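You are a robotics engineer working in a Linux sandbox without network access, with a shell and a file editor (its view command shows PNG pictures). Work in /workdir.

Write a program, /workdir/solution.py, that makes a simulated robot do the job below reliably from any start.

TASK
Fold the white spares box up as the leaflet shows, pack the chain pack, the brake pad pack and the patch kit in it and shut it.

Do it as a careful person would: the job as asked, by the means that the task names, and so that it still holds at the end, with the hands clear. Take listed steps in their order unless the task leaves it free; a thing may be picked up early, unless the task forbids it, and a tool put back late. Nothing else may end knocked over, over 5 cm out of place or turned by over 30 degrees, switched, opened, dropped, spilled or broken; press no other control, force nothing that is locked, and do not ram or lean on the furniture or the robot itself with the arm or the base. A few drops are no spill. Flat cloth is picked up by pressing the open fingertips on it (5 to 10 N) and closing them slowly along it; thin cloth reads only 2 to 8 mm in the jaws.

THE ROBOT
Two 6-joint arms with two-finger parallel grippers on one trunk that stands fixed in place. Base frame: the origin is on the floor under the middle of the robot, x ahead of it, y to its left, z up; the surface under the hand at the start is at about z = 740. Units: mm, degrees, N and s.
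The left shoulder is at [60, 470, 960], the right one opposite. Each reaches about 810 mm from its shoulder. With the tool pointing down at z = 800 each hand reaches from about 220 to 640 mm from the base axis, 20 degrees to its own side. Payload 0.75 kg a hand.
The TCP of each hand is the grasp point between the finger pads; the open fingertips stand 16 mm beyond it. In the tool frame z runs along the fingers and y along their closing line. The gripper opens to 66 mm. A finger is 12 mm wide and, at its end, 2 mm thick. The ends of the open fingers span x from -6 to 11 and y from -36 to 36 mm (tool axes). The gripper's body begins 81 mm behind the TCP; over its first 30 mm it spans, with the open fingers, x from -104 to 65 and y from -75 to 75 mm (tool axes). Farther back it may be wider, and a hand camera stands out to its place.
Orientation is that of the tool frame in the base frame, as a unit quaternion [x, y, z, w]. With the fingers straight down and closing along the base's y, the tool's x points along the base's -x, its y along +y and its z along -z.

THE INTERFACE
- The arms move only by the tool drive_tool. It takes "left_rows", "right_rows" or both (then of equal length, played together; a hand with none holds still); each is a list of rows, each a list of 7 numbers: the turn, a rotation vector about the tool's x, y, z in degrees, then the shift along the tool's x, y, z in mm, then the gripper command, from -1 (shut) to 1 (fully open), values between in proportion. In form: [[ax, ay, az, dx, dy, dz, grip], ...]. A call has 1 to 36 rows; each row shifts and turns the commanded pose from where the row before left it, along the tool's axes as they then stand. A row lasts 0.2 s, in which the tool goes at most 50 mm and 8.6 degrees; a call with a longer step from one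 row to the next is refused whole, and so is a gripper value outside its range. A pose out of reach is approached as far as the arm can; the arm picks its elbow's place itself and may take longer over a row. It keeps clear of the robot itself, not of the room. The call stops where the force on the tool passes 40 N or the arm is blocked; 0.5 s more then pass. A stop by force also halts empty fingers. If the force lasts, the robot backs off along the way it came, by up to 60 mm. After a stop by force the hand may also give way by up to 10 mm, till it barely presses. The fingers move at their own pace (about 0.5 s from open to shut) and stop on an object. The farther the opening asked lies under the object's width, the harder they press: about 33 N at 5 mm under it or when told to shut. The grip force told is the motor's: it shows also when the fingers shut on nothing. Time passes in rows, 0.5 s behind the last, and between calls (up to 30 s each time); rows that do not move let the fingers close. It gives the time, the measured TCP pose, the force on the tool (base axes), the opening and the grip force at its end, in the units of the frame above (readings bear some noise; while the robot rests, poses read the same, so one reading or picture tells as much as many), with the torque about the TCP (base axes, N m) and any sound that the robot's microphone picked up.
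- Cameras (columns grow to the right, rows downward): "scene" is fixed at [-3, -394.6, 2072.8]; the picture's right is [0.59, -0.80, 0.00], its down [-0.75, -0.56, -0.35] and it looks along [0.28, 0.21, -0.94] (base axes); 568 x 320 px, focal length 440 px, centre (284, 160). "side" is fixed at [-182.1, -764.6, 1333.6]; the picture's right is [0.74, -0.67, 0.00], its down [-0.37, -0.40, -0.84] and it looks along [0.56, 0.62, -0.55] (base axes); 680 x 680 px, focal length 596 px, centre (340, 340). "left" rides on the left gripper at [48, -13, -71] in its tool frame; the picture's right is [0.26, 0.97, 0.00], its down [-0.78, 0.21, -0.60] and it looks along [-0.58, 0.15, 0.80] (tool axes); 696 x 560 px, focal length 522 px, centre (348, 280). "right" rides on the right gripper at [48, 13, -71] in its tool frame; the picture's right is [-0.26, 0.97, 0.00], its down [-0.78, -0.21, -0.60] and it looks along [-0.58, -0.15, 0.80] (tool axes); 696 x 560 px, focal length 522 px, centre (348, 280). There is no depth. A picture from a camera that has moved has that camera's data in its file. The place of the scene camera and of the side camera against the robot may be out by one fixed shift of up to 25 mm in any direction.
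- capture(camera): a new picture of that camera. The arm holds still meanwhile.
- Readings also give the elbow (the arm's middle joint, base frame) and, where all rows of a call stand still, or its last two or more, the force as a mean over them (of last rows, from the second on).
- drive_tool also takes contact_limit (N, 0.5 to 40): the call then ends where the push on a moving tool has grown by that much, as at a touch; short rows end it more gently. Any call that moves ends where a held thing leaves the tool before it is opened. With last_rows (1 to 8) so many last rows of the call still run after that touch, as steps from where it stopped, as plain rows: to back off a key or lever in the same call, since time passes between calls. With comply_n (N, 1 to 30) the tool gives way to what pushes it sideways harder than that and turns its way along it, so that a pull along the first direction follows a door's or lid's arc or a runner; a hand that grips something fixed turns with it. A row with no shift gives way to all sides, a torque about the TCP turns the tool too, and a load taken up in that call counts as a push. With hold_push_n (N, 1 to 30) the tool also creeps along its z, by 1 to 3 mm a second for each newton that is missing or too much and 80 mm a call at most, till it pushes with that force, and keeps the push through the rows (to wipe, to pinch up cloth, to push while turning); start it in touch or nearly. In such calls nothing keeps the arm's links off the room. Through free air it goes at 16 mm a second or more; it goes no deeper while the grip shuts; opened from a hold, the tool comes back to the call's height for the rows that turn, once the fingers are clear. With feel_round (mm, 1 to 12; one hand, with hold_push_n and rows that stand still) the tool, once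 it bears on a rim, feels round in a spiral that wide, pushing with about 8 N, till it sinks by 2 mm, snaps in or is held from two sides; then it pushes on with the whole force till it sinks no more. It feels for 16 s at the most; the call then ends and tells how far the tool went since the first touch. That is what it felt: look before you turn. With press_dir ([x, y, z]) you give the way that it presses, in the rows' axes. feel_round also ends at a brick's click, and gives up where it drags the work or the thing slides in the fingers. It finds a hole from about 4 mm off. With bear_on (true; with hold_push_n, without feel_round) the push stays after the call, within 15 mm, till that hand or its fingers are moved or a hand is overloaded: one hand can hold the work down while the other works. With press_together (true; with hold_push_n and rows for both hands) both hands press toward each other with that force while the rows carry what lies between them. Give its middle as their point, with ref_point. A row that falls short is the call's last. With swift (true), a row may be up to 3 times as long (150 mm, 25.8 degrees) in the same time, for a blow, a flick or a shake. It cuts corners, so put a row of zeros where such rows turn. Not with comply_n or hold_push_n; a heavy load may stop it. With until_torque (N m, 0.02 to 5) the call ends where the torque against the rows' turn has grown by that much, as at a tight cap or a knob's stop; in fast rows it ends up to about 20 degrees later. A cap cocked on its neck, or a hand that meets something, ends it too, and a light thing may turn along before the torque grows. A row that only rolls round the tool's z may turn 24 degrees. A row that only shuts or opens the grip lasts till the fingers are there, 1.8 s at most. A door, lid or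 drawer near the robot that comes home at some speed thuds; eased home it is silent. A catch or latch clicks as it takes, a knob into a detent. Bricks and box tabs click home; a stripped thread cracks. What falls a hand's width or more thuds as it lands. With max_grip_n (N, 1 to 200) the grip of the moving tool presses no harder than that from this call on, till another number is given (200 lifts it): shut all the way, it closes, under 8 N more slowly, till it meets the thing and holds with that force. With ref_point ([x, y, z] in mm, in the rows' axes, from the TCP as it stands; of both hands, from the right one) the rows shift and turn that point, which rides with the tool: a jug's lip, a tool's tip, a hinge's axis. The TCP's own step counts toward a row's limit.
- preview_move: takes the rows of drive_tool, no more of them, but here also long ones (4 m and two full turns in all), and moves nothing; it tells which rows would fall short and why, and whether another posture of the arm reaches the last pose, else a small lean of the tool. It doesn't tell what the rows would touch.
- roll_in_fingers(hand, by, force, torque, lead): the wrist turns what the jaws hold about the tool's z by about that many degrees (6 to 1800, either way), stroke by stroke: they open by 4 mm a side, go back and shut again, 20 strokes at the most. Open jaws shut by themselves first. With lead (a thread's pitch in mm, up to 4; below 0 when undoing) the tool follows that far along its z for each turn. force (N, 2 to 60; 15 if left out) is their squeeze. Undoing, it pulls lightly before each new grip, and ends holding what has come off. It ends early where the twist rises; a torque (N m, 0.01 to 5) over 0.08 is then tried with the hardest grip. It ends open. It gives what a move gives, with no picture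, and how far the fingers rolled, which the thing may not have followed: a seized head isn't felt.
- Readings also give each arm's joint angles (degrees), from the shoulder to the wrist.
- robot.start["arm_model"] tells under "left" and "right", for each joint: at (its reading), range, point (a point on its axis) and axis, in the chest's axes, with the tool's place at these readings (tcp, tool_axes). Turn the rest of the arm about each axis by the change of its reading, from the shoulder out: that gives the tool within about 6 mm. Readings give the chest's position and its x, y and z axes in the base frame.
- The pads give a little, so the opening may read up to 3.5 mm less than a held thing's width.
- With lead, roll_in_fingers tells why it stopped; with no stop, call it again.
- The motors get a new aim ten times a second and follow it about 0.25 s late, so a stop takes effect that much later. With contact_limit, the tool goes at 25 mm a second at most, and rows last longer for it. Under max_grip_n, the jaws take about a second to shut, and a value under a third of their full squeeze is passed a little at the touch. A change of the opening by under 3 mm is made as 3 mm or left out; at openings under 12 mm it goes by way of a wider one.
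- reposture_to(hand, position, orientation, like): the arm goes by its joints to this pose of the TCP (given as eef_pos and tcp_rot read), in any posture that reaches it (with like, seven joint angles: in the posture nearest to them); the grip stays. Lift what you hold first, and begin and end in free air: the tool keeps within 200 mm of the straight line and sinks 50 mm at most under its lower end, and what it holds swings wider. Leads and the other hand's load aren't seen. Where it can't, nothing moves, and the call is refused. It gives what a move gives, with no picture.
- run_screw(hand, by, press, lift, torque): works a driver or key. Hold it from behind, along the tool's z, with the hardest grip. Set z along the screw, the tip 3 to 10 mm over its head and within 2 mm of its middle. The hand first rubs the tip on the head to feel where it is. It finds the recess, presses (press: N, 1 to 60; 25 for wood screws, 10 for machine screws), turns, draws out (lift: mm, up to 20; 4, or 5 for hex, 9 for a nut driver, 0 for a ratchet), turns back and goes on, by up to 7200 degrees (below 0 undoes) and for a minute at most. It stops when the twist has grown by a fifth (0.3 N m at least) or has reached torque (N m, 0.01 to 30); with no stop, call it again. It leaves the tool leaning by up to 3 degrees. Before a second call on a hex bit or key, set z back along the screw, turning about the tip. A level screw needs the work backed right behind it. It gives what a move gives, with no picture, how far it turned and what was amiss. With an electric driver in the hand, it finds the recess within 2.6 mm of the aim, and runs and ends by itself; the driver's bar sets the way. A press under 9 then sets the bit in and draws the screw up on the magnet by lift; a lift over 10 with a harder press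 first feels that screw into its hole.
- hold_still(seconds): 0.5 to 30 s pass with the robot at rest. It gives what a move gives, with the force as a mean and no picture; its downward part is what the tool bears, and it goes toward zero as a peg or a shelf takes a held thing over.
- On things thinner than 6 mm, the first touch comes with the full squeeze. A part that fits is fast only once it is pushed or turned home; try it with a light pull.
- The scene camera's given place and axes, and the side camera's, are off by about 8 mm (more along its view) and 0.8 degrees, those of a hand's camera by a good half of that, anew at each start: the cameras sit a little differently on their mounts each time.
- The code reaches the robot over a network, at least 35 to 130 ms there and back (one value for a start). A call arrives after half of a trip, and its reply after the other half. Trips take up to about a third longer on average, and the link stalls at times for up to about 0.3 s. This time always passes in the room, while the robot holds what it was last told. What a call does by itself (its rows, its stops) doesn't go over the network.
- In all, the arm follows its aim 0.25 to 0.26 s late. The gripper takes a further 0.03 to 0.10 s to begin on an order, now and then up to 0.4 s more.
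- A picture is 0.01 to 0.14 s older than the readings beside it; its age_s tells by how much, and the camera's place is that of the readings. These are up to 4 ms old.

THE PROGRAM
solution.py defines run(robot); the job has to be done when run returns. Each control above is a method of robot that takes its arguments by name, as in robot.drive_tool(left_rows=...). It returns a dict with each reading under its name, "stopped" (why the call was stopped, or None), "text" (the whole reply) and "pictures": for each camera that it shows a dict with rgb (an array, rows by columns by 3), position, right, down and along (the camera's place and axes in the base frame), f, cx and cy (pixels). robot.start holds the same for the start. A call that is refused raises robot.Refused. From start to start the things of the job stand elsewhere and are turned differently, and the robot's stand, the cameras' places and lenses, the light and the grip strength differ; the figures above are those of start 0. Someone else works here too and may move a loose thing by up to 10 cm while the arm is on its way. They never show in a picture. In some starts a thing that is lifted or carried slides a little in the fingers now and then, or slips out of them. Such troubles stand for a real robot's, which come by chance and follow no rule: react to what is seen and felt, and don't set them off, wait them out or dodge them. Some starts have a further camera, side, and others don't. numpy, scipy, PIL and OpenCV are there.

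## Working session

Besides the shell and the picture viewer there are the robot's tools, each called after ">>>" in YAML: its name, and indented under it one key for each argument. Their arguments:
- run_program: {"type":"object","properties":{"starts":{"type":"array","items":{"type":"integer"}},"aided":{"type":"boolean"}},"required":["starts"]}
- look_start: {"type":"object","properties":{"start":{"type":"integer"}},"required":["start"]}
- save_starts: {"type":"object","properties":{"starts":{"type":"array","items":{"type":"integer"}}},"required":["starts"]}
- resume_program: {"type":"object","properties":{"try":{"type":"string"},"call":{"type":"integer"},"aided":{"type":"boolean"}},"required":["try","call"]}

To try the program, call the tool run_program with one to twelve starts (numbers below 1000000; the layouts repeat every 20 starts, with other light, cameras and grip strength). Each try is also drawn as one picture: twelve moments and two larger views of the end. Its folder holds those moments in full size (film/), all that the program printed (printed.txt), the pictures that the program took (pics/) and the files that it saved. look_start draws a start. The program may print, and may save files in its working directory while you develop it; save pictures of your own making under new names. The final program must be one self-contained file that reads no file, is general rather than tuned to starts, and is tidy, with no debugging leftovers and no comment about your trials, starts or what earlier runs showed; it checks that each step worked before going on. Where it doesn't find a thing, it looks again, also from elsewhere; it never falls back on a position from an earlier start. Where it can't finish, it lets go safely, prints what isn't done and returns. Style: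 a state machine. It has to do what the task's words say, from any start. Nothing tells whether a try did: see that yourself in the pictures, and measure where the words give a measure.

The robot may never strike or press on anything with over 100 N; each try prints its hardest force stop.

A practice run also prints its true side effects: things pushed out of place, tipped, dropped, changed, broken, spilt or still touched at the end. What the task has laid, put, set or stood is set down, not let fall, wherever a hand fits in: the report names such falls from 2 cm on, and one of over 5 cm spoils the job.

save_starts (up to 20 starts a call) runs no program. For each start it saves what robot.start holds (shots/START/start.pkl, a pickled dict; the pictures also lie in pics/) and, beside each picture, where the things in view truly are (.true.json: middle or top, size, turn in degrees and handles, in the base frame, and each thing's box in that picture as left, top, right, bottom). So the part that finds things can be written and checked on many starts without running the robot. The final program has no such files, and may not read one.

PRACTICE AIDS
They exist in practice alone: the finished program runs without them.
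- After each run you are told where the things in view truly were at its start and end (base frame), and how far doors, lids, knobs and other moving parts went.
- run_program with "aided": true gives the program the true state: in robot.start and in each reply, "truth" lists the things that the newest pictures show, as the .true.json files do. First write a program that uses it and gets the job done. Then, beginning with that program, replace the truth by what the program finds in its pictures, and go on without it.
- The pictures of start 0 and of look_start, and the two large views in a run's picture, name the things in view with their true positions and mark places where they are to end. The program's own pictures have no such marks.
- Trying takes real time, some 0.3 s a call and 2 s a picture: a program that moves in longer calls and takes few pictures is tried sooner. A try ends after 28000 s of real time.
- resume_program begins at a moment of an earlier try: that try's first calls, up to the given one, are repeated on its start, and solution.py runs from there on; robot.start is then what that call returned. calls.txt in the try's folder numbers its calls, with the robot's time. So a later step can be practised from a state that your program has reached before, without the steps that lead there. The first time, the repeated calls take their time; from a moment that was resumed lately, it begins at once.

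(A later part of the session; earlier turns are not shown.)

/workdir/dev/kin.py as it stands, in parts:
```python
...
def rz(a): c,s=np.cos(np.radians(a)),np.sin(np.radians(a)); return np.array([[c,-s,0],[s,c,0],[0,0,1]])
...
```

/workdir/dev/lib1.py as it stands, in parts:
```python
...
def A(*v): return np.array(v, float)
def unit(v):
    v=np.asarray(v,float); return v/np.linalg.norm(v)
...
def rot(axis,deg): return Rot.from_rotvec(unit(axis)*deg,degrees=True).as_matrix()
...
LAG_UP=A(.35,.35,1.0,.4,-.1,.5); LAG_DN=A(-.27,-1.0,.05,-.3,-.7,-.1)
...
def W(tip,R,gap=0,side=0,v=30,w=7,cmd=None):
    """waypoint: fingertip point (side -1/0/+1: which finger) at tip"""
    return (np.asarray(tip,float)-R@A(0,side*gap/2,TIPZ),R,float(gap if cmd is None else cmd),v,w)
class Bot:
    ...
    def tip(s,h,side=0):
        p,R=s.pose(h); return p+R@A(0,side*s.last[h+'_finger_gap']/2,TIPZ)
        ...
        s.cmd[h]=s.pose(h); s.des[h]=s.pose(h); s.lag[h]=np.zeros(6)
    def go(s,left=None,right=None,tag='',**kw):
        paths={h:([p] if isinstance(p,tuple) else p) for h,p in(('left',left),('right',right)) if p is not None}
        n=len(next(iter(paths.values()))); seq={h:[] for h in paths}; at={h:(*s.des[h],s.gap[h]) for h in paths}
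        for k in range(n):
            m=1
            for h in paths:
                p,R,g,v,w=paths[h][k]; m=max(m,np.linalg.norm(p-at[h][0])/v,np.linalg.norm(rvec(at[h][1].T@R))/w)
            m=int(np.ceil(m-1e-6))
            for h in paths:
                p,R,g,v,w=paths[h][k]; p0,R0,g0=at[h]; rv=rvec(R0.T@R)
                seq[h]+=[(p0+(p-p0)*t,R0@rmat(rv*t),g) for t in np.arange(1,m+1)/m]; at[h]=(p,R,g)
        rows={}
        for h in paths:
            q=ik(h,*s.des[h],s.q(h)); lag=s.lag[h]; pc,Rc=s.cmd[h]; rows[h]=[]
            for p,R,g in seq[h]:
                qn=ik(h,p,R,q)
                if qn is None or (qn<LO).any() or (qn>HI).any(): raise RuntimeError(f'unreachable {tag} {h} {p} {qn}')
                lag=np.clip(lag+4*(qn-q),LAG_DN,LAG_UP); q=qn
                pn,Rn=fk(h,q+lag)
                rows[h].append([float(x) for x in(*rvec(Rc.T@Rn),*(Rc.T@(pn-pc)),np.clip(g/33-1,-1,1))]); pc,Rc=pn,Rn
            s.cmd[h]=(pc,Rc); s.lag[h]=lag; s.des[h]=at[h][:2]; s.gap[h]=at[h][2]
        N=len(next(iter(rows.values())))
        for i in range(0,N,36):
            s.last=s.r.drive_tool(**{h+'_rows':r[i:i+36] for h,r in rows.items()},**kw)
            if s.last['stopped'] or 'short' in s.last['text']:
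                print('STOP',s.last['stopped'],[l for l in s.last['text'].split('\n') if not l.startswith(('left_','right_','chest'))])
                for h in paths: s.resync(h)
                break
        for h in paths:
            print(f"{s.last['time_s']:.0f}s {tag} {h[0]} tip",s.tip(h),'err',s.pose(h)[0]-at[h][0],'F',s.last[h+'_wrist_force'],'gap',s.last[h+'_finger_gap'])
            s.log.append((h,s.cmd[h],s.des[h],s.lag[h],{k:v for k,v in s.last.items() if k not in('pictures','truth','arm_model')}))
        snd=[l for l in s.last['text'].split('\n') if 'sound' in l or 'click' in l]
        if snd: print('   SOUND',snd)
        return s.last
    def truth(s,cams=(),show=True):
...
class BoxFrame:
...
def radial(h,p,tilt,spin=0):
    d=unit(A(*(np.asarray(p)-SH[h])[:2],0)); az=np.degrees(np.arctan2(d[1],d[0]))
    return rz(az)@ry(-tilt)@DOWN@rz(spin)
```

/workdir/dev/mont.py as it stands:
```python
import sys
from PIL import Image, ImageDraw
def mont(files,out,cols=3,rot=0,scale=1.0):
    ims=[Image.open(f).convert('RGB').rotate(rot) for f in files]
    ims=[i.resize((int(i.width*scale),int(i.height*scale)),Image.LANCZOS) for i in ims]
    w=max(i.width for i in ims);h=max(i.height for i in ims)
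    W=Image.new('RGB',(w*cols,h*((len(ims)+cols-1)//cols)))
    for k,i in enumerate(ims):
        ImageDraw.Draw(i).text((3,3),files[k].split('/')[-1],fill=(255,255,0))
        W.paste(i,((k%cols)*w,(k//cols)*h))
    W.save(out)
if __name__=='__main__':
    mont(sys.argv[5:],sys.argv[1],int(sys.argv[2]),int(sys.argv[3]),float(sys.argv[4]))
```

>>> run_program:
  starts: [0]
  aided: true

```text
start 0: the program ran to its end; ended at 24 s after 16 calls; force stops 0; side effects: spares box is still touched; picture: runs/006_start0/film.png
truly, at the start (base frame, mm): white spares box middle [374.0, -262.0, 741.0], turned -176.0 degrees; chain pack middle [496.0, 101.0, 759.0], turned -104.0 degrees; white spares box inside top [374.0, -264.0, 743.0], turned -176.0 degrees; brake pad pack middle [411.0, 125.0, 758.0], turned -108.0 degrees; patch kit middle [329.0, 148.0, 758.0], turned -111.0 degrees; spares board middle [411.0, 125.0, 744.0], turned -106.0 degrees; white spares box front wall middle [367.0, -154.0, 741.0], turned to -0.0 degrees (shut 90.0, open 0.0); white spares box left side middle [497.0, -254.0, 741.0], turned to 0.0 degrees (shut 90.0, open 0.0); white spares box back wall middle [381.0, -370.0, 741.0], turned to -0.0 degrees (shut 90.0, open 0.0); white spares box right side middle [251.0, -271.0, 741.0], turned to 0.0 degrees (shut 90.0, open 0.0); white spares box wall top middle [365.0, -124.0, 741.0], turned to -0.0 degrees (shut 90.0, open 0.0); white spares box inner wall middle [363.0, -95.0, 741.0], turned to -0.0 degrees (shut 90.0, open 0.0); white spares box left front ear middle [489.0, -146.0, 741.0], turned to -0.0 degrees (shut 90.0, open 0.0); white spares box left back ear middle [504.0, -361.0, 741.0], turned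 to 0.0 degrees (shut 90.0, open 0.0); white spares box right front ear middle [244.0, -163.0, 741.0], turned to -0.0 degrees (shut 90.0, open 0.0); white spares box right back ear middle [259.0, -378.0, 741.0], turned to 0.0 degrees (shut 90.0, open 0.0)
truly, at the end (base frame, mm): white spares box middle [374.0, -262.0, 741.0], turned -176.0 degrees; chain pack middle [496.0, 101.0, 759.0], turned -104.0 degrees; white spares box inside top [374.0, -263.0, 743.0], turned -176.0 degrees; brake pad pack middle [411.0, 125.0, 758.0], turned -108.0 degrees; patch kit middle [329.0, 148.0, 758.0], turned -111.0 degrees; white spares box left side middle [497.0, -253.0, 742.0], turned to 1.2 degrees (shut 90.0, open 0.0); white spares box left front ear middle [489.0, -146.0, 742.0], turned to 0.0 degrees (shut 90.0, open 0.0); white spares box left back ear middle [504.0, -360.0, 742.0], turned to 0.0 degrees (shut 90.0, open 0.0); white spares box front wall middle [366.0, -154.0, 742.0], turned to 0.0 degrees (shut 90.0, open 0.0); white spares box back wall middle [381.0, -370.0, 742.0], turned to 0.0 degrees (shut 90.0, open 0.0); white spares box wall top middle [364.0, -124.0, 742.0], turned to -0.0 degrees (shut 90.0, open 0.0); box leaflet middle [695.0, -226.0, 873.0], turned -89.0 degrees; white spares box inner wall middle [362.0, -95.0, 742.0], turned to -0.0 degrees (shut 90.0, open 0.0); white spares box left lid wing middle [501.0, -468.0, 742.0], turned to 0.0 degrees (shut 90.0, open 0.0); white spares box right side middle [251.0, -270.0, 742.0], turned to 0.0 degrees (shut 90.0, open 0.0); white spares box lid middle [389.0, -472.0, 742.0], turned to -0.0 degrees (shut 90.0, open 0.0)
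truly, parts that move: white spares box front wall turns from 90 (shut) to 0 (open) degrees: -0 at the start, -0 to -0 on the way, 0 at the end; white spares box left side turns from 90 (shut) to 0 (open) degrees: 0 at the start, 0 to 1.2 on the way, 1.2 at the end; white spares box back wall turns from 90 (shut) to 0 (open) degrees: -0 at the start, -0 to -0 on the way, 0 at the end; white spares box right side turns from 90 (shut) to 0 (open) degrees: 0 at the start, 0 to 0 on the way, 0 at the end; white spares box wall top turns from 90 (shut) to 0 (open) degrees: -0 at the start, -0 to -0 on the way, -0 at the end; white spares box inner wall turns from 90 (shut) to 0 (open) degrees: -0 at the start, -0 to -0 on the way, -0 at the end; white spares box left front ear turns from 90 (shut) to 0 (open) degrees: -0 at the start, -0 to -0 on the way, 0 at the end; white spares box left back ear turns from 90 (shut) to 0 (open) degrees: 0 at the start, 0 to 0 on the way, 0 at the end
 492.8 -253.5  778.1] err [-0.9  0.1 -0.7] F [-5.1, -3.3, 1.8] gap 66.1
6s down r tip [ 493.  -253.6  742. ] err [-0.7 -0.1  4.2] F [-4.6, -2.0, 10.4] gap 66.1
A [86.3  0.2  3.1] B [152.4  -0.1   0.9] [-0.07, 0.44, -0.02]
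   BOX [374.0, -262.0, 741.0] -176.0 0 {}
12s squeeze r tip [ 492.7 -253.5  742. ] err [-1.  -0.   4.2] F [-5.1, -1.5, 11.1] gap 61.9
   BOX [375.0, -262.0, 741.0] -176.0 0 {}
    A [88.1  0.4  3.1] B [149.9   0.    0.9] [-0.06, 0.2, 0.03] 7.1
13s roll1 r tip [ 493.5 -253.   743.9] err [1.1 0.7 4.4] F [2.1, 0.4, 0.9] gap 51.4
   BOX [375.0, -262.0, 741.0] -176.0 0 {'left side': 1.2}
    A [94.1  0.6  3.2] B [145.5   0.6   4.6] [-0.04, 0.11, 0.04] 0.1
14s roll4 r tip [ 493.5 -253.2  745.3] err [1.2 0.5 4.1] F [3.1, 0.8, 3.7] gap 51.4
   BOX [375.0, -262.0, 741.0] -176.0 0 {'left side': 1.2}
    A [94.2  0.5  3.4] B [145.4   0.4   7.3] [-0.08, 0.22, 0.03] 0.4
15s roll8 r tip [ 493.4 -253.6  746.8] err [1.5 0.1 3.4] F [3.4, 1.1, 3.1] gap 51.4
   BOX [375.0, -262.0, 741.0] -176.0 0 {'left side': 1.2}
    A [94.2  0.2  3.1] B [145.1  -0.1  10.5] [-0.06, 0.24, 0.01] 0.1
17s roll16 r tip [ 492.5 -254.2  750.4] err [ 1.7 -0.4  2.7] F [3.4, 1.8, 0.5] gap 51.4
   BOX [375.0, -262.0, 741.0] -176.0 0 {'left side': 1.2}
    A [94.1 -0.4  3.2] B [143.5  -0.6  17.5] [-0.07, 0.14, 0.05] 0.1
18s roll24 r tip [ 491. -255.  754.] err [ 1.9 -1.   2.3] F [4.4, 1.8, 0.4] gap 51.1
   BOX [375.0, -262.0, 741.0] -176.0 0 {'left side': 1.2}
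    A [94.  -1.   3.4] B [140.5  -1.3  24.5] [-0.07, 0.07, -0.01] 0.0
20s roll32 r tip [ 487.2 -255.2  757. ] err [ 0.4 -1.2  1.8] F [3.5, 1.5, -0.5] gap 51.1
   BOX [374.0, -261.0, 741.0] -176.0 0 {'left side': 1.2}
    A [91.7 -0.9  3.5] B [135.   -1.3  30.5] [-0.06, 0.04, -0.01] 0.1
21s roll40 r tip [ 482.8 -254.3  760.7] err [-1.  -0.   2.3] F [1.6, 0.9, 0.1] gap 51.4
   BOX [374.0, -261.0, 742.0] -176.0 0 {'left side': 1.2}
    A [89.4  0.1  4.2] B [128.8   0.   37.2] [0.02, 0.07, 0.04] 0.1
   BOX [374.0, -261.0, 742.0] -176.0 0 {'left side': 1.2}
22s open r tip [ 486.3 -253.5  764.5] err [0.3 0.5 4.4] F [-2.1, -0.2, 2.8] gap 65.8
   BOX [374.0, -261.0, 741.0] -176.0 0 {'left side': 1.2}
    A [87.3  0.8  3.5] B [137.9   0.5  45.6] [-0.16, 0.08, -0.04] 0.0
24s back r tip [ 494.9 -249.6  743.5] err [1.  3.8 4.5] F [-3.5, -1.2, 7.0] gap 65.8
   BOX [374.0, -262.0, 741.0] -176.0 0 {'left side': 1.2}
    A [88.5  4.   3.2] B [154.3   3.8   3.8] [-0.02, 0.17, -0.05] 0.0
   BOX [374.0, -262.0, 741.0] -176.0 0 {'left side': 1.2}
```

```bash
cd /workdir/runs/006_start0; ls pics film; cat calls.txt | cut -c1-200; python3 ../../dev/mont.py ../../tmp/m.png 2 0 1 pics/003_right.png pics/016_right.png
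```

```text
film:
00_0s.png
01_0s.png
02_6s.png
03_6s.png
04_12s.png
05_12s.png
06_18s.png
07_18s.png
08_21s.png
09_21s.png
10_24s.png
11_24s.png

pics:
000_left.json
000_left.png
000_right.json
000_right.png
000_scene.json
000_scene.png
000_side.json
000_side.png
004_right.json
004_right.png
015_right.json
015_right.png
016_scene.json
016_scene.png
019_right.json
019_right.png
1 3.4 s drive_tool
2 5.5 s drive_tool
3 5.6 s capture
4 12.0 s drive_tool
5 13.4 s drive_tool
6 14.4 s drive_tool
7 15.3 s drive_tool
8 16.8 s drive_tool
9 18.2 s drive_tool
10 19.5 s drive_tool
11 20.9 s drive_tool
12 20.9 s capture
13 21.0 s capture
14 22.2 s drive_tool
15 24.0 s drive_tool
16 24.1 s captureTraceback (most recent call last):
  File "/workdir/runs/006_start0/../../dev/mont.py", line 13, in <module>
    mont(sys.argv[5:],sys.argv[1],int(sys.argv[2]),int(sys.argv[3]),float(sys.argv[4]))
    ~~~~^^^^^^^^^^^^^^^^^^^^^^^^^^^^^^^^^^^^^^^^^^^^^^^^^^^^^^^^^^^^^^^^^^^^^^^^^^^^^^^
  File "/workdir/runs/006_start0/../../dev/mont.py", line 4, in mont
    ims=[Image.open(f).convert('RGB').rotate(rot) for f in files]
         ~~~~~~~~~~^^^
    fp = builtins.open(filename, "rb")
FileNotFoundError: [Errno 2] No such file or directory: 'pics/003_right.png'
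```

View /workdir/tmp/m.png

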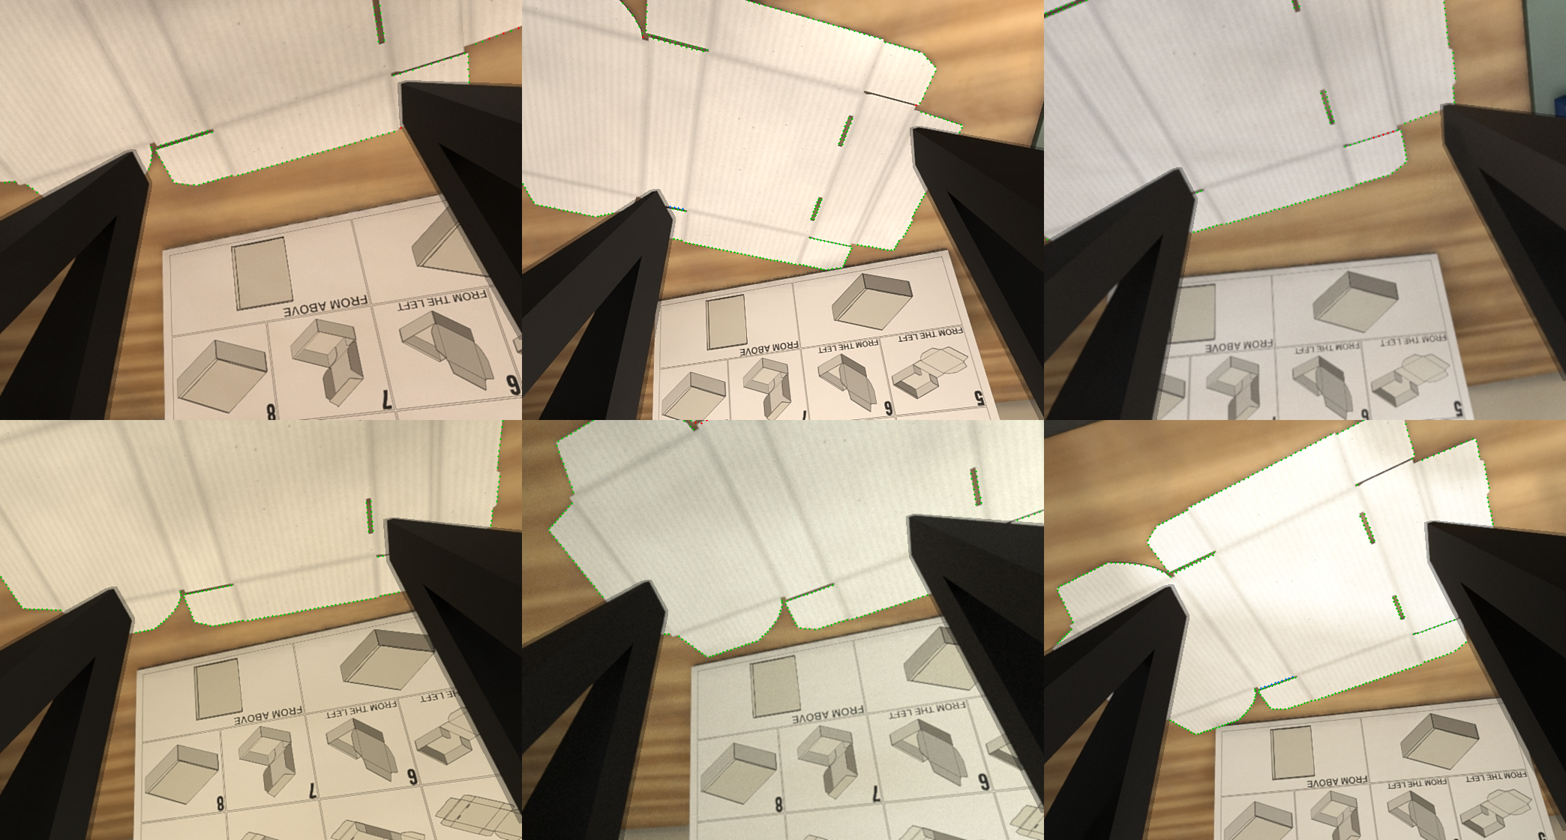

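```bash
cd /workdir/runs/006_start0; python3 ../../dev/mont.py ../../tmp/m.png 2 180 1 pics/004_right.png pics/019_right.png
```

```text
(no output)
```

View /workdir/tmp/m.png

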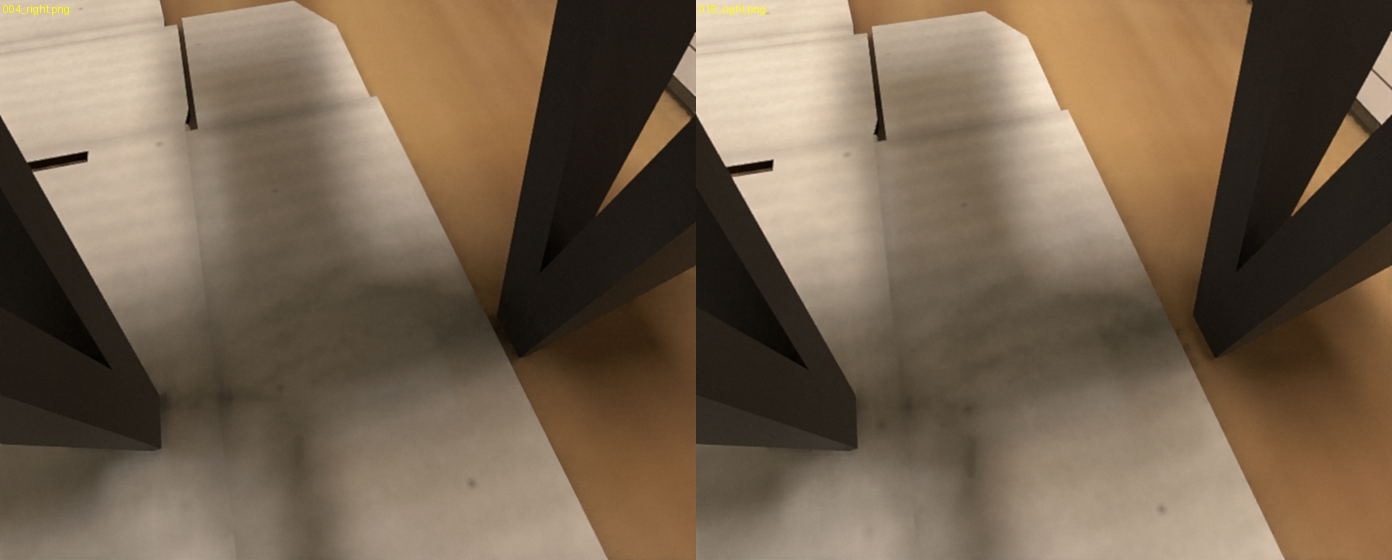

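```bash
cd /workdir/dev; python3 - <<'E'
s=open('lib1.py').read()
s=s.replace("def go(s,left=None,right=None,tag='',**kw):","def go(s,left=None,right=None,tag='',firm=False,quiet=False,**kw):")
s=s.replace("lag=np.clip(lag+4*(qn-q),LAG_DN,LAG_UP); q=qn","lag=(LAG_DN+LAG_UP)/2 if firm else np.clip(lag+4*(qn-q),LAG_DN,LAG_UP); q=qn")
s=s.replace("""            print(f"{s.last['time_s']:.0f}s {tag}""","""            if not quiet: print(f"{s.last['time_s']:.0f}s {tag}""")
open('lib1.py','w').write(s)
E
cat > e2.py <<'E'
def run(robot):
    b=Bot(robot); B=BoxFrame(b.truth())
    R0=B.R@rz(90)@DOWN     # tool y along -u; finger +1 is the inner one (A)
    def R(phi): return rot(B.v,-phi)@R0
    def st(tag,p,**kw):
        b.go(right=p,tag=tag,quiet=True,**kw); T=b.truth(show=False); L=b.last
        print(tag,'A',B.R.T@(b.tip('right',1)-B.o),'B',B.R.T@(b.tip('right',-1)-B.o),'F',L['right_wrist_force'],L['right_wrist_torque'][1],'g',L['right_finger_gap'],L['right_grip_force'],T['']['centre'],T['left side']['now'])
    ua=88
    for v,force in ((0,2),(0,4),(0,12)):
        b.go(right=W(B(ua,v,30),R(-5),66,1),tag='over',quiet=True); b.truth(['right'])
        st('near',W(B(ua,v,10),R(-5),66,1,v=8))
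        st('down',W(B(ua,v,-3),R(-5),66,1,v=3),firm=True)
        st('roll-3',W(B(ua,v,-4),R(-2),66,1,v=3),firm=True)
        st('squeeze',[W(B(ua,v,-4),R(-2),66,1,cmd=50)]*2,max_grip_n=force,firm=True)
        for phi in (-1,0,1,2,3,4,6,9):
            st(f'roll{phi}',W(B(ua,v,-4),R(phi),63,1,cmd=50,w=.5),firm=True)
            if b.last['right_finger_gap']<54: break
        st('open',[W(B(ua,v,-4),R(phi),63,1,cmd=66)]*2,firm=True)
        st('up',W(B(ua,v,30),R(phi),66,1))
        B=BoxFrame(b.truth())
E
cat kin.py lib1.py e2.py > ../solution.py
```

```text
(no output)
```

>>> run_program:
  starts: [0]
  aided: true

```text
start 0: the program ran to its end; ended at 51 s after 35 calls; force stops 0; side effects: none; picture: runs/007_start0/film.png
truly, at the start (base frame, mm): white spares box middle [374.0, -262.0, 741.0], turned -176.0 degrees; chain pack middle [496.0, 101.0, 759.0], turned -104.0 degrees; white spares box inside top [374.0, -264.0, 743.0], turned -176.0 degrees; brake pad pack middle [411.0, 125.0, 758.0], turned -108.0 degrees; patch kit middle [329.0, 148.0, 758.0], turned -111.0 degrees; spares board middle [411.0, 125.0, 744.0], turned -106.0 degrees; white spares box front wall middle [367.0, -154.0, 741.0], turned to -0.0 degrees (shut 90.0, open 0.0); white spares box left side middle [497.0, -254.0, 741.0], turned to 0.0 degrees (shut 90.0, open 0.0); white spares box back wall middle [381.0, -370.0, 741.0], turned to -0.0 degrees (shut 90.0, open 0.0); white spares box right side middle [251.0, -271.0, 741.0], turned to 0.0 degrees (shut 90.0, open 0.0); white spares box wall top middle [365.0, -124.0, 741.0], turned to -0.0 degrees (shut 90.0, open 0.0); white spares box inner wall middle [363.0, -95.0, 741.0], turned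 to -0.0 degrees (shut 90.0, open 0.0); white spares box left front ear middle [489.0, -146.0, 741.0], turned to -0.0 degrees (shut 90.0, open 0.0); white spares box left back ear middle [504.0, -361.0, 741.0], turned to 0.0 degrees (shut 90.0, open 0.0); white spares box right front ear middle [244.0, -163.0, 741.0], turned to -0.0 degrees (shut 90.0, open 0.0); white spares box right back ear middle [259.0, -378.0, 741.0], turned to 0.0 degrees (shut 90.0, open 0.0)
truly, at the end (base frame, mm): white spares box middle [376.0, -260.0, 742.0], turned -176.0 degrees; chain pack middle [496.0, 101.0, 759.0], turned -104.0 degrees; white spares box inside top [376.0, -262.0, 743.0], turned -176.0 degrees; brake pad pack middle [411.0, 125.0, 758.0], turned -108.0 degrees; patch kit middle [329.0, 148.0, 758.0], turned -111.0 degrees; white spares box left side middle [499.0, -251.0, 742.0], turned to 0.0 degrees (shut 90.0, open 0.0); white spares box left back ear middle [507.0, -358.0, 742.0], turned to 0.0 degrees (shut 90.0, open 0.0); white spares box left front ear middle [491.0, -144.0, 742.0], turned to 0.0 degrees (shut 90.0, open 0.0); white spares box back wall middle [384.0, -368.0, 742.0], turned to -0.0 degrees (shut 90.0, open 0.0); white spares box front wall middle [368.0, -152.0, 742.0], turned to 0.0 degrees (shut 90.0, open 0.0); white spares box wall top middle [366.0, -122.0, 742.0], turned to 0.0 degrees (shut 90.0, open 0.0); box leaflet middle [695.0, -226.0, 873.0], turned -89.0 degrees; white spares box inner wall middle [363.0, -93.0, 742.0], turned to 0.0 degrees (shut 90.0, open 0.0); white spares box left lid wing middle [504.0, -466.0, 742.0], turned to 0.0 degrees (shut 90.0, open 0.0); white spares box lid middle [392.0, -471.0, 741.0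], turned to 0.0 degrees (shut 90.0, open 0.0); white spares box right side middle [253.0, -270.0, 742.0], turned to 0.0 degrees (shut 90.0, open 0.0)
truly, parts that move: white spares box front wall turns from 90 (shut) to 0 (open) degrees: -0 at the start, -0 to -0 on the way, 0 at the end; white spares box left side turns from 90 (shut) to 0 (open) degrees: 0 at the start, 0 to 0.3 on the way, 0 at the end; white spares box back wall turns from 90 (shut) to 0 (open) degrees: -0 at the start, -0 to -0 on the way, -0 at the end; white spares box right side turns from 90 (shut) to 0 (open) degrees: 0 at the start, 0 to 0 on the way, 0 at the end; white spares box wall top turns from 90 (shut) to 0 (open) degrees: -0 at the start, -0 to -0 on the way, 0 at the end; white spares box inner wall turns from 90 (shut) to 0 (open) degrees: -0 at the start, -0 to -0 on the way, 0 at the end; white spares box left front ear turns from 90 (shut) to 0 (open) degrees: -0 at the start, -0 to -0 on the way, 0 at the end; white spares box left back ear turns from 90 (shut) to 0 (open) degrees: 0 at the start, 0 to 0 on the way, 0 at the end
A [91.6 -0.3  3.2] B [154.1  -0.5   6.8] F [1.1, 0.2, 10.4] 0.55 g 62.6 1.7 [375.0, -262.0, 741.0] 0.0
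roll4 A [91.7 -0.3  3.2] B [153.8  -0.6   7.8] F [0.8, -0.9, 10.0] 0.52 g 62.3 1.5 [375.0, -262.0, 741.0] 0.0
roll6 A [92.1 -0.3  3.2] B [150.6  -0.6   9.4] F [-0.7, -1.6, 11.0] 0.55 g 58.8 1.5 [376.0, -262.0, 741.0] 0.0
roll9 A [92.2 -0.3  3. ] B [150.2  -0.7  12.4] F [-0.8, -0.3, 10.3] 0.57 g 58.8 1.3 [376.0, -262.0, 741.0] 0.0
open A [90.  -0.1  3.3] B [155.2  -0.5  14.1] F [2.0, 0.7, 0.8] 0.11 g 66.1 0.2 [374.0, -262.0, 741.0] 0.0
up A [87.2 -0.4 28.8] B [152.5  -1.   39. ] F [1.2, 1.7, -3.2] -0.08 g 66.1 0.0 [374.0, -262.0, 742.0] 0.0
   BOX [374.0, -262.0, 742.0] -176.0 0 {}
   BOX [374.0, -262.0, 742.0] -176.0 0 {}
near A [87.9  1.6  9.8] B [153.7   1.    4.3] F [-0.1, 0.7, 0.9] -0.02 g 66.1 0.0 [374.0, -262.0, 742.0] 0.0
down A [87.9  0.3  5.6] B [152.7  -0.4   0.1] F [-4.8, -3.1, 7.5] -0.01 g 65.1 0.1 [374.0, -262.0, 742.0] 0.0
roll-3 A [88.4 -0.3  3.2] B [154.5  -0.5   0.8] F [1.4, -1.6, 11.0] 0.61 g 66.1 0.2 [374.0, -262.0, 741.0] 0.0
squeeze A [92.1  0.1  3.2] B [151.1  -0.1   1.4] F [-2.1, -1.4, 7.4] 0.16 g 59.1 3.4 [376.0, -262.0, 741.0] 0.0
roll-1 A [92.3 -0.1  2.9] B [151.4  -0.3   2.1] F [1.4, 0.4, 9.9] 0.53 g 59.1 3.3 [376.0, -261.0, 741.0] 0.1
roll0 A [96.1  0.6  3.1] B [146.1   0.4   3.5] F [-0.8, -1.0, 9.2] 0.35 g 50.0 1.5 [379.0, -260.0, 741.0] 0.1
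open A [88.8  1.3  3.3] B [154.6   0.9   3.7] F [-0.4, 0.0, -1.2] -0.05 g 65.8 0.1 [376.0, -261.0, 742.0] 0.1
up A [86.1 -0.2 28.4] B [151.9  -0.5  27.8] F [1.0, 1.2, -3.3] -0.01 g 65.8 0.1 [376.0, -261.0, 742.0] 0.1
   BOX [376.0, -261.0, 742.0] -176.0 0 {}
   BOX [376.0, -261.0, 742.0] -176.0 0 {}
near A [87.9  1.9  9.6] B [153.5   1.4   4.1] F [-1.3, 0.0, 1.3] 0.03 g 65.8 0.1 [376.0, -261.0, 742.0] 0.1
down A [89.   1.   5.2] B [154.3   0.6   0.1] F [-4.8, -3.2, 6.9] -0.1 g 65.5 0.0 [376.0, -261.0, 742.0] 0.1
roll-3 A [89.5  1.   3.1] B [155.6   0.4   1.1] F [2.0, 0.0, 9.8] 0.51 g 66.1 0.6 [376.0, -261.0, 741.0] 0.1
squeeze A [98.5  1.6  3.1] B [148.5   1.2   1.9] F [-0.7, -1.4, 4.1] 0.09 g 50.0 3.2 [375.0, -260.0, 741.0] 0.3
roll-1 A [98.7  1.4  2.9] B [148.7   1.1   2.5] F [4.2, 0.6, 9.0] 0.34 g 50.0 2.9 [375.0, -260.0, 741.0] -0.0
open A [91.8  1.5  3.3] B [157.3   1.2   3.1] F [2.6, 2.2, 0.6] 0.09 g 65.5 0.0 [376.0, -260.0, 742.0] -0.0
up A [87.6 -0.2 28.6] B [153.1  -0.5  27.2] F [2.8, 1.0, -2.1] -0.02 g 65.5 0.0 [376.0, -260.0, 742.0] 0.0
   BOX [376.0, -260.0, 742.0] -176.0 0 {}
```

```bash
cd /workdir/dev; cat > e3.py <<'E'
def run(robot):
    b=Bot(robot); B=BoxFrame(b.truth())
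    hp=B(10,105,3); RL=radial('left',hp,42)
    b.go(left=W(hp+A(0,0,60),RL),quiet=True)
    b.go(left=[W(hp+A(0,0,8),RL),W(hp-A(0,0,12)-8*unit(RL[:,2]*A(1,1,0)),RL,v=4)],tag='hold',firm=True)
    b.go(right=W(B(160,60,60),B.R@rz(90)@DOWN,66,-1),quiet=True)
    def st(tag,p,**kw):
        b.go(right=p,tag=tag,quiet=True,**kw); T=b.truth(show=False); L=b.last
        print(tag,'B',B.R.T@(b.tip('right',-1)-B.o),'F',B.R.T@L['right_wrist_force'],T['']['centre'][:2],T['']['yaw'],T['left side']['now'],T['left front ear']['now'])
        return T
    for lean,depth,speed in ((20,3,3),(20,6,3),(20,6,15),(40,6,3),(40,10,15),(10,10,6)):
        B=BoxFrame(b.truth(['right'],show=False)); R=rot(B.v,lean)@B.R@rz(90)@DOWN; v=70
        print('trial',lean,depth,speed)
        b.go(right=[W(B(156,v,30),R,66,-1),W(B(156,v,8),R,66,-1,v=8)],quiet=True)
        b.go(right=W(B(156,v,-2),R,66,-1,v=3),firm=True,quiet=True)
        st('in',W(B(150-depth,v,-2),R,66,-1,v=3),firm=True)
        T=st('lift',W(B(150-depth-2,v,14),R,66,-1,v=speed),firm=True)
        if T['left side']['now']>8: break
        b.go(right=W(B(156,v,30),R,66,-1),quiet=True)
    b.truth(['right'])
E
cat kin.py lib1.py e3.py > ../solution.py
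```

```text
(no output)
```

>>> run_program:
  starts: [0]
  aided: true

```text
start 0: the program crashed; ended at 28 s after 22 calls; force stops 0; side effects: spares box front is still touched; picture: runs/008_start0/film.png
truly, at the start (base frame, mm): white spares box middle [374.0, -262.0, 741.0], turned -176.0 degrees; chain pack middle [496.0, 101.0, 759.0], turned -104.0 degrees; white spares box inside top [374.0, -264.0, 743.0], turned -176.0 degrees; brake pad pack middle [411.0, 125.0, 758.0], turned -108.0 degrees; patch kit middle [329.0, 148.0, 758.0], turned -111.0 degrees; spares board middle [411.0, 125.0, 744.0], turned -106.0 degrees; white spares box front wall middle [367.0, -154.0, 741.0], turned to -0.0 degrees (shut 90.0, open 0.0); white spares box left side middle [497.0, -254.0, 741.0], turned to 0.0 degrees (shut 90.0, open 0.0); white spares box back wall middle [381.0, -370.0, 741.0], turned to -0.0 degrees (shut 90.0, open 0.0); white spares box right side middle [251.0, -271.0, 741.0], turned to 0.0 degrees (shut 90.0, open 0.0); white spares box wall top middle [365.0, -124.0, 741.0], turned to -0.0 degrees (shut 90.0, open 0.0); white spares box inner wall middle [363.0, -95.0, 741.0], turned to -0.0 degrees (shut 90.0, open 0.0); white spares box left front ear middle [489.0, -146.0, 741.0], turned to -0.0 degrees (shut 90.0, open 0.0); white spares box left back ear middle [504.0, -361.0, 741.0], turned to 0.0 degrees (shut 90.0, open 0.0); white spares box right front ear middle [244.0, -163.0, 741.0], turned to -0.0 degrees (shut 90.0, open 0.0); white spares box right back ear middle [259.0, -378.0, 741.0], turned to 0.0 degrees (shut 90.0, open 0.0)
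truly, at the end (base frame, mm): white spares box middle [367.0, -267.0, 742.0], turned -178.0 degrees; chain pack middle [496.0, 101.0, 759.0], turned -104.0 degrees; white spares box inside top [367.0, -269.0, 743.0], turned -178.0 degrees; brake pad pack middle [411.0, 125.0, 758.0], turned -108.0 degrees; patch kit middle [329.0, 148.0, 758.0], turned -111.0 degrees; white spares box front wall middle [364.0, -159.0, 741.0], turned to -0.0 degrees (shut 90.0, open 0.0); white spares box wall top middle [363.0, -129.0, 741.0], turned to 0.0 degrees (shut 90.0, open 0.0); white spares box inner wall middle [362.0, -100.0, 742.0], turned to 0.0 degrees (shut 90.0, open 0.0); white spares box left front ear middle [487.0, -157.0, 742.0], turned to 0.0 degrees (shut 90.0, open 0.0); white spares box left side middle [490.0, -264.0, 742.0], turned to 0.4 degrees (shut 90.0, open 0.0); white spares box right front ear middle [241.0, -163.0, 742.0], turned to 0.0 degrees (shut 90.0, open 0.0); white spares box right side middle [244.0, -271.0, 742.0], turned to 0.0 degrees (shut 90.0, open 0.0); white spares box left back ear middle [493.0, -372.0, 742.0], turned to -0.0 degrees (shut 90.0, open 0.0); box leaflet middle [695.0, -226.0, 873.0], turned -89.0 degrees; white spares box back wall middle [370.0, -376.0, 742.0], turned to -0.0 degrees (shut 90.0, open 0.0); white spares box right back ear middle [247.0, -378.0, 742.0], turned to -0.0 degrees (shut 90.0, open 0.0)
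truly, parts that move: white spares box front wall turns from 90 (shut) to 0 (open) degrees: -0 at the start, -0 to -0 on the way, -0 at the end; white spares box left side turns from 90 (shut) to 0 (open) degrees: 0 at the start, 0 to 4.9 on the way, 0.4 at the end; white spares box back wall turns from 90 (shut) to 0 (open) degrees: -0 at the start, -0 to -0 on the way, -0 at the end; white spares box right side turns from 90 (shut) to 0 (open) degrees: 0 at the start, 0 to 0 on the way, 0 at the end; white spares box wall top turns from 90 (shut) to 0 (open) degrees: -0 at the start, -0 to -0 on the way, 0 at the end; white spares box inner wall turns from 90 (shut) to 0 (open) degrees: -0 at the start, -0 to -0 on the way, 0 at the end; white spares box left front ear turns from 90 (shut) to 0 (open) degrees: -0 at the start, -0 to -0 on the way, 0 at the end; white spares box left back ear turns from 90 (shut) to 0 (open) degrees: 0 at the start, 0 to 0 on the way, -0 at the end
   BOX [374.0, -262.0, 741.0] -176.0 0 {}
5s hold l tip [ 376.8 -159.7  752.3] err [ 3.6 -9.8 20.9] F [-0.1, -2.0, 9.9] gap 0.0
trial 20 3 3
in B [155.4  68.9   1. ] F [11.   5.1  3.5] [375.0, -266.0] -176.0 0.0 0.0
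lift B [149.6  66.7   3.9] F [12.1  4.5 -4. ] [375.0, -266.0] -176.0 3.0 0.0
trial 20 6 3
in B [153.   68.7   0.9] F [10.8  5.   2.7] [373.0, -266.0] -177.0 0.6 0.0
lift B [147.9  65.5   4.5] F [13.1  5.  -4.3] [371.0, -267.0] -177.0 4.5 0.0
trial 20 6 15
in B [152.6  68.9   1.1] F [11.1  5.1  3.1] [370.0, -267.0] -178.0 0.3 0.0
lift B [147.4  66.    5.3] F [12.9  5.1 -5.7] [368.0, -267.0] -178.0 4.9 0.0
trial 40 6 3
Traceback (most recent call last):
  File "solution.py", line 125, in run
    b.go(right=[W(B(156,v,30),R,66,-1),W(B(156,v,8),R,66,-1,v=8)],quiet=True)
    ~~~~^^^^^^^^^^^^^^^^^^^^^^^^^^^^^^^^^^^^^^^^^^^^^^^^^^^^^^^^^^^^^^^^^^^^^
  File "solution.py", line 77, in go
    if qn is None or (qn<LO).any() or (qn>HI).any(): raise RuntimeError(f'unreachable {tag} {h} {p} {qn}')
                                                     ^^^^^^^^^^^^^^^^^^^^^^^^^^^^^^^^^^^^^^^^^^^^^^^^^^^^^
RuntimeError: unreachable  right [ 503.3 -192.2  801.6] None
```

```bash
cd /workdir/dev; cat > e3.py <<'E'
def run(robot):
    b=Bot(robot); B=BoxFrame(b.truth())
    hp=B(10,105,3); RL=radial('left',hp,42)
    b.go(left=W(hp+A(0,0,60),RL),quiet=True)
    b.go(left=[W(hp+A(0,0,8),RL),W(hp-A(0,0,16)-10*unit(RL[:,2]*A(1,1,0)),RL,v=4)],tag='hold',firm=True)
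    b.go(right=W(B(160,60,60),B.R@rz(90)@DOWN,66,-1),quiet=True)
    def st(tag,p,**kw):
        b.go(right=p,tag=tag,quiet=True,**kw); T=b.truth(show=False); L=b.last
        print(tag,'B',B.R.T@(b.tip('right',-1)-B.o),'F',B.R.T@L['right_wrist_force'],T['']['centre'],T['']['yaw'],T['']['tilt'],T['left side']['now'],T['left front ear']['now'])
        return T
    lean,depth,speed=20,5,4
    B=BoxFrame(b.truth(['right'],show=False)); R=rot(B.v,lean)@B.R@rz(90)@DOWN; v=60
    b.go(right=[W(B(154,v,30),R,66,-1),W(B(154,v,8),R,66,-1,v=8)],quiet=True)
    b.go(right=W(B(154,v,-2),R,66,-1,v=3),firm=True,quiet=True)
    st('in',W(B(150-depth,v,-2),R,66,-1,v=3),firm=True)
    for u,w in ((143,14),(141,22),(137,30),(132,36)):
        T=st('lift',W(B(u,v,w),R,66,-1,v=speed),firm=True)
    pt=lambda a,r=44:B(96.5+r*np.cos(np.radians(a)),v,1+r*np.sin(np.radians(a)))
    st('back',W(B(140,v,10),R,66,-1)); st('back',W(B(155,v,5),R,66,-1))
    R=B.R@rz(90)@DOWN
    for a in (60,90,110,130,150):
        B=BoxFrame(b.truth(show=False))
        for k in range(max(30,a-50),a+1,10):
            st(f'arc{k}',W(pt(k),R,66,-1,v=8))
        st('back',[W(pt(k),R,66,-1,v=12) for k in range(a-20,max(a-70,10),-20)])
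        b.last=robot.hold_still(seconds=10); b.truth()
    b.truth(['right'])
E
cat kin.py lib1.py e3.py > ../solution.py
```

```text
(no output)
```

>>> run_program:
  starts: [0]
  aided: true

```text
start 0: the program ran to its end; ended at 105 s after 52 calls; force stops 0; side effects: spares box front is still touched; picture: runs/009_start0/film.png
truly, at the start (base frame, mm): white spares box middle [374.0, -262.0, 741.0], turned -176.0 degrees; chain pack middle [496.0, 101.0, 759.0], turned -104.0 degrees; white spares box inside top [374.0, -264.0, 743.0], turned -176.0 degrees; brake pad pack middle [411.0, 125.0, 758.0], turned -108.0 degrees; patch kit middle [329.0, 148.0, 758.0], turned -111.0 degrees; spares board middle [411.0, 125.0, 744.0], turned -106.0 degrees; white spares box front wall middle [367.0, -154.0, 741.0], turned to -0.0 degrees (shut 90.0, open 0.0); white spares box left side middle [497.0, -254.0, 741.0], turned to 0.0 degrees (shut 90.0, open 0.0); white spares box back wall middle [381.0, -370.0, 741.0], turned to -0.0 degrees (shut 90.0, open 0.0); white spares box right side middle [251.0, -271.0, 741.0], turned to 0.0 degrees (shut 90.0, open 0.0); white spares box wall top middle [365.0, -124.0, 741.0], turned to -0.0 degrees (shut 90.0, open 0.0); white spares box inner wall middle [363.0, -95.0, 741.0], turned to -0.0 degrees (shut 90.0, open 0.0); white spares box left front ear middle [489.0, -146.0, 741.0], turned to -0.0 degrees (shut 90.0, open 0.0); white spares box left back ear middle [504.0, -361.0, 741.0], turned to 0.0 degrees (shut 90.0, open 0.0); white spares box right front ear middle [244.0, -163.0, 741.0], turned to -0.0 degrees (shut 90.0, open 0.0); white spares box right back ear middle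 [259.0, -378.0, 741.0], turned to 0.0 degrees (shut 90.0, open 0.0)
truly, at the end (base frame, mm): white spares box middle [364.0, -270.0, 742.0], turned -177.0 degrees; chain pack middle [496.0, 101.0, 759.0], turned -104.0 degrees; white spares box inside top [364.0, -271.0, 743.0], turned -177.0 degrees; brake pad pack middle [411.0, 125.0, 758.0], turned -108.0 degrees; patch kit middle [329.0, 148.0, 758.0], turned -111.0 degrees; white spares box front wall middle [358.0, -162.0, 741.0], turned to -0.0 degrees (shut 90.0, open 0.0); white spares box wall top middle [357.0, -132.0, 741.0], turned to 0.1 degrees (shut 90.0, open 0.0); white spares box inner wall middle [355.0, -102.0, 742.0], turned to -0.0 degrees (shut 90.0, open 0.0); white spares box left front ear middle [481.0, -155.0, 742.0], turned to 0.0 degrees (shut 90.0, open 0.0); white spares box left side middle [487.0, -263.0, 742.0], turned to 0.0 degrees (shut 90.0, open 0.0); white spares box right front ear middle [236.0, -169.0, 742.0], turned to 0.0 degrees (shut 90.0, open 0.0); white spares box right side middle [241.0, -277.0, 742.0], turned to 0.0 degrees (shut 90.0, open 0.0); white spares box left back ear middle [493.0, -370.0, 742.0], turned to 0.0 degrees (shut 90.0, open 0.0); white spares box back wall middle [370.0, -378.0, 742.0], turned to -0.0 degrees (shut 90.0, open 0.0); box leaflet middle [695.0, -226.0, 873.0], turned -89.0 degrees; white spares box right back ear middle [248.0, -384.0, 742.0], turned to 0.0 degrees (shut 90.0, open 0.0)
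truly, parts that move: white spares box front wall turns from 90 (shut) to 0 (open) degrees: -0 at the start, -0 to -0 on the way, -0 at the end; white spares box left side turns from 90 (shut) to 0 (open) degrees: 0 at the start, 0 to 3.9 on the way, 0 at the end; white spares box back wall turns from 90 (shut) to 0 (open) degrees: -0 at the start, -0 to -0 on the way, -0 at the end; white spares box right side turns from 90 (shut) to 0 (open) degrees: 0 at the start, 0 to 0 on the way, 0 at the end; white spares box wall top turns from 90 (shut) to 0 (open) degrees: -0 at the start, -0 to 0.1 on the way, 0.1 at the end; white spares box inner wall turns from 90 (shut) to 0 (open) degrees: -0 at the start, -0 to -0 on the way, -0 at the end; white spares box left front ear turns from 90 (shut) to 0 (open) degrees: -0 at the start, -0 to -0 on the way, 0 at the end; white spares box left back ear turns from 90 (shut) to 0 (open) degrees: 0 at the start, 0 to 0 on the way, 0 at the end
58.6  32.1] F [ 5.5  1.5 -2.9] [371.0, -266.0, 742.0] -177.0 0 0.0 0.0
arc60 B [117.8  59.   36. ] F [ 4.5  3.2 -2.6] [371.0, -266.0, 742.0] -177.0 0 0.0 0.0
arc70 B [111.7  58.   40. ] F [ 5.1  3.2 -1.7] [371.0, -266.0, 742.0] -177.0 0 0.0 0.0
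arc80 B [103.6  58.4  42.2] F [ 5.3  3.1 -2.2] [371.0, -266.0, 742.0] -177.0 0 0.0 0.0
arc90 B [96.5 58.7 43. ] F [ 5.8  4.  -1.9] [371.0, -266.0, 742.0] -177.0 0 0.0 0.0
back B [135.1  58.6  22.5] F [-5.7 -2.5  1.5] [371.0, -266.0, 742.0] -177.0 0 0.0 0.0
   BOX [371.0, -266.0, 742.0] -177.0 0 {}
arc60 B [118.1  58.2  36.4] F [ 6.6  3.1 -2.5] [371.0, -266.0, 742.0] -177.0 0 0.0 0.0
arc70 B [111.5  58.7  39.5] F [ 5.7  2.8 -3. ] [371.0, -266.0, 742.0] -177.0 0 0.0 0.0
arc80 B [104.2  58.8  42.7] F [ 5.7  3.1 -2.9] [371.0, -266.0, 742.0] -177.0 0 0.0 0.0
arc90 B [96.3 59.1 43.2] F [ 4.6  3.3 -2.7] [371.0, -266.0, 742.0] -177.0 0 0.0 0.0
arc100 B [89.3 59.4 43.6] F [ 4.9  3.  -2.6] [371.0, -266.0, 742.0] -177.0 0 0.0 0.0
arc110 B [81.5 59.  41.2] F [ 4.8  3.3 -2.7] [371.0, -266.0, 742.0] -177.0 0 0.0 0.0
back B [123.1  57.7  34.2] F [-5.  -3.3  1.1] [371.0, -266.0, 742.0] -177.0 0 0.0 0.0
   BOX [371.0, -266.0, 742.0] -177.0 0 {}
arc80 B [104.   58.6  42.4] F [ 6.   3.5 -1.8] [371.0, -266.0, 742.0] -177.0 0 0.0 0.0
arc90 B [96.2 59.4 43.2] F [ 5.6  3.8 -1.9] [371.0, -266.0, 742.0] -177.0 0 0.0 0.0
arc100 B [88.1 58.7 42.3] F [ 4.9  3.  -3.3] [371.0, -266.0, 742.0] -177.0 0 0.0 0.0
arc110 B [81.9 58.9 40.7] F [ 6.2  3.6 -3.2] [371.0, -266.0, 742.0] -177.0 0 0.0 0.0
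arc120 B [79.7 57.3 41.1] F [10.1  5.3 -2. ] [371.0, -266.0, 742.0] -177.0 0 0.0 0.0
arc130 B [77.6 56.6 41. ] F [11.2  5.   1.1] [370.0, -267.0, 742.0] -177.0 0 0.0 0.0
back B [110.4  57.9  41.6] F [-4.  -3.2  0.4] [370.0, -267.0, 742.0] -177.0 0 0.0 0.0
   BOX [370.0, -267.0, 742.0] -177.0 0 {}
arc100 B [89.  58.5 43. ] F [ 5.4  3.6 -1.9] [370.0, -267.0, 742.0] -177.0 0 0.0 0.0
arc110 B [81.4 58.5 40.8] F [ 5.1  4.  -2.9] [370.0, -267.0, 742.0] -177.0 0 0.0 0.0
arc120 B [79.6 57.5 40.5] F [ 9.4  4.7 -2. ] [370.0, -267.0, 742.0] -177.0 0 0.0 0.0
arc130 B [77.7 56.6 40.5] F [11.3  2.7  0.5] [369.0, -267.0, 742.0] -177.0 0 0.0 0.0
arc140 B [76.8 56.8 39.5] F [12.4  5.2  3.9] [368.0, -268.0, 742.0] -177.0 0 0.0 0.0
arc150 B [73.8 56.2 32.6] F [9.5 3.1 6.6] [366.0, -269.0, 742.0] -177.0 0 0.0 0.0
back B [95.4 57.7 45. ] F [-5.4 -2.6  2. ] [364.0, -270.0, 742.0] -177.0 0 0.0 0.0
   BOX [364.0, -270.0, 742.0] -177.0 0 {}
   BOX [364.0, -270.0, 742.0] -177.0 0 {}
```

```bash
cd /workdir/runs; cat $(ls -d * | tail -1)/printed.txt | head -24
```

```text
   BOX [374.0, -262.0, 741.0] -176.0 0 {}
5s hold l tip [ 376.7 -159.4  752.4] err [  4.3 -11.2  24.9] F [0.5, -2.2, 11.0] gap 0.0
in B [154.5  59.8   1. ] F [10.8  5.   3.4] [375.0, -265.0, 742.0] -176.0 0 0.0 0.0
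lift B [147.9  56.    4.6] F [11.2  2.9 -4.5] [372.0, -266.0, 742.0] -177.0 0 3.9 0.0
lift B [141.6  57.3  11.7] F [ 9.5  3.7 -2.4] [371.0, -266.0, 742.0] -177.0 0 -0.0 0.0
lift B [137.8  56.9  20.2] F [ 8.7  4.7 -3.1] [371.0, -266.0, 742.0] -177.0 0 -0.0 0.0
lift B [132.6  57.3  26.5] F [ 9.3  4.3 -2.8] [371.0, -266.0, 742.0] -177.0 0 -0.0 0.0
back B [139.7  59.6   7.6] F [-8.  -2.7  1.4] [371.0, -266.0, 742.0] -177.0 0 -0.0 0.0
back B [154.6  58.6   2.9] F [-8.9 -4.2  1.4] [371.0, -266.0, 742.0] -177.0 0 -0.0 0.0
arc30 B [133.2  60.   19.4] F [ 6.1  2.8 -2.4] [371.0, -266.0, 742.0] -177.0 0 -0.0 0.0
arc40 B [128.5  58.   25.3] F [ 4.9  1.8 -3. ] [371.0, -266.0, 742.0] -177.0 0 -0.0 0.0
arc50 B [122.5  57.5  30.8] F [ 5.8  3.  -2.4] [371.0, -266.0, 742.0] -177.0 0 -0.0 0.0
arc60 B [118.1  59.5  36.3] F [ 6.3  3.3 -2.5] [371.0, -266.0, 742.0] -177.0 0 -0.0 0.0
back B [139.1  59.6  14.9] F [-3.5 -1.1  1.3] [371.0, -266.0, 742.0] -177.0 0 -0.0 0.0
   BOX [371.0, -266.0, 742.0] -177.0 0 {}
arc40 B [128.3  58.   26. ] F [ 5.7  1.8 -3.4] [371.0, -266.0, 742.0] -177.0 0 0.0 0.0
arc50 B [123.4  58.6  32.1] F [ 5.5  1.5 -2.9] [371.0, -266.0, 742.0] -177.0 0 0.0 0.0
arc60 B [117.8  59.   36. ] F [ 4.5  3.2 -2.6] [371.0, -266.0, 742.0] -177.0 0 0.0 0.0
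arc70 B [111.7  58.   40. ] F [ 5.1  3.2 -1.7] [371.0, -266.0, 742.0] -177.0 0 0.0 0.0
arc80 B [103.6  58.4  42.2] F [ 5.3  3.1 -2.2] [371.0, -266.0, 742.0] -177.0 0 0.0 0.0
arc90 B [96.5 58.7 43. ] F [ 5.8  4.  -1.9] [371.0, -266.0, 742.0] -177.0 0 0.0 0.0
back B [135.1  58.6  22.5] F [-5.7 -2.5  1.5] [371.0, -266.0, 742.0] -177.0 0 0.0 0.0
   BOX [371.0, -266.0, 742.0] -177.0 0 {}
arc60 B [118.1  58.2  36.4] F [ 6.6  3.1 -2.5] [371.0, -266.0, 742.0] -177.0 0 0.0 0.0
```

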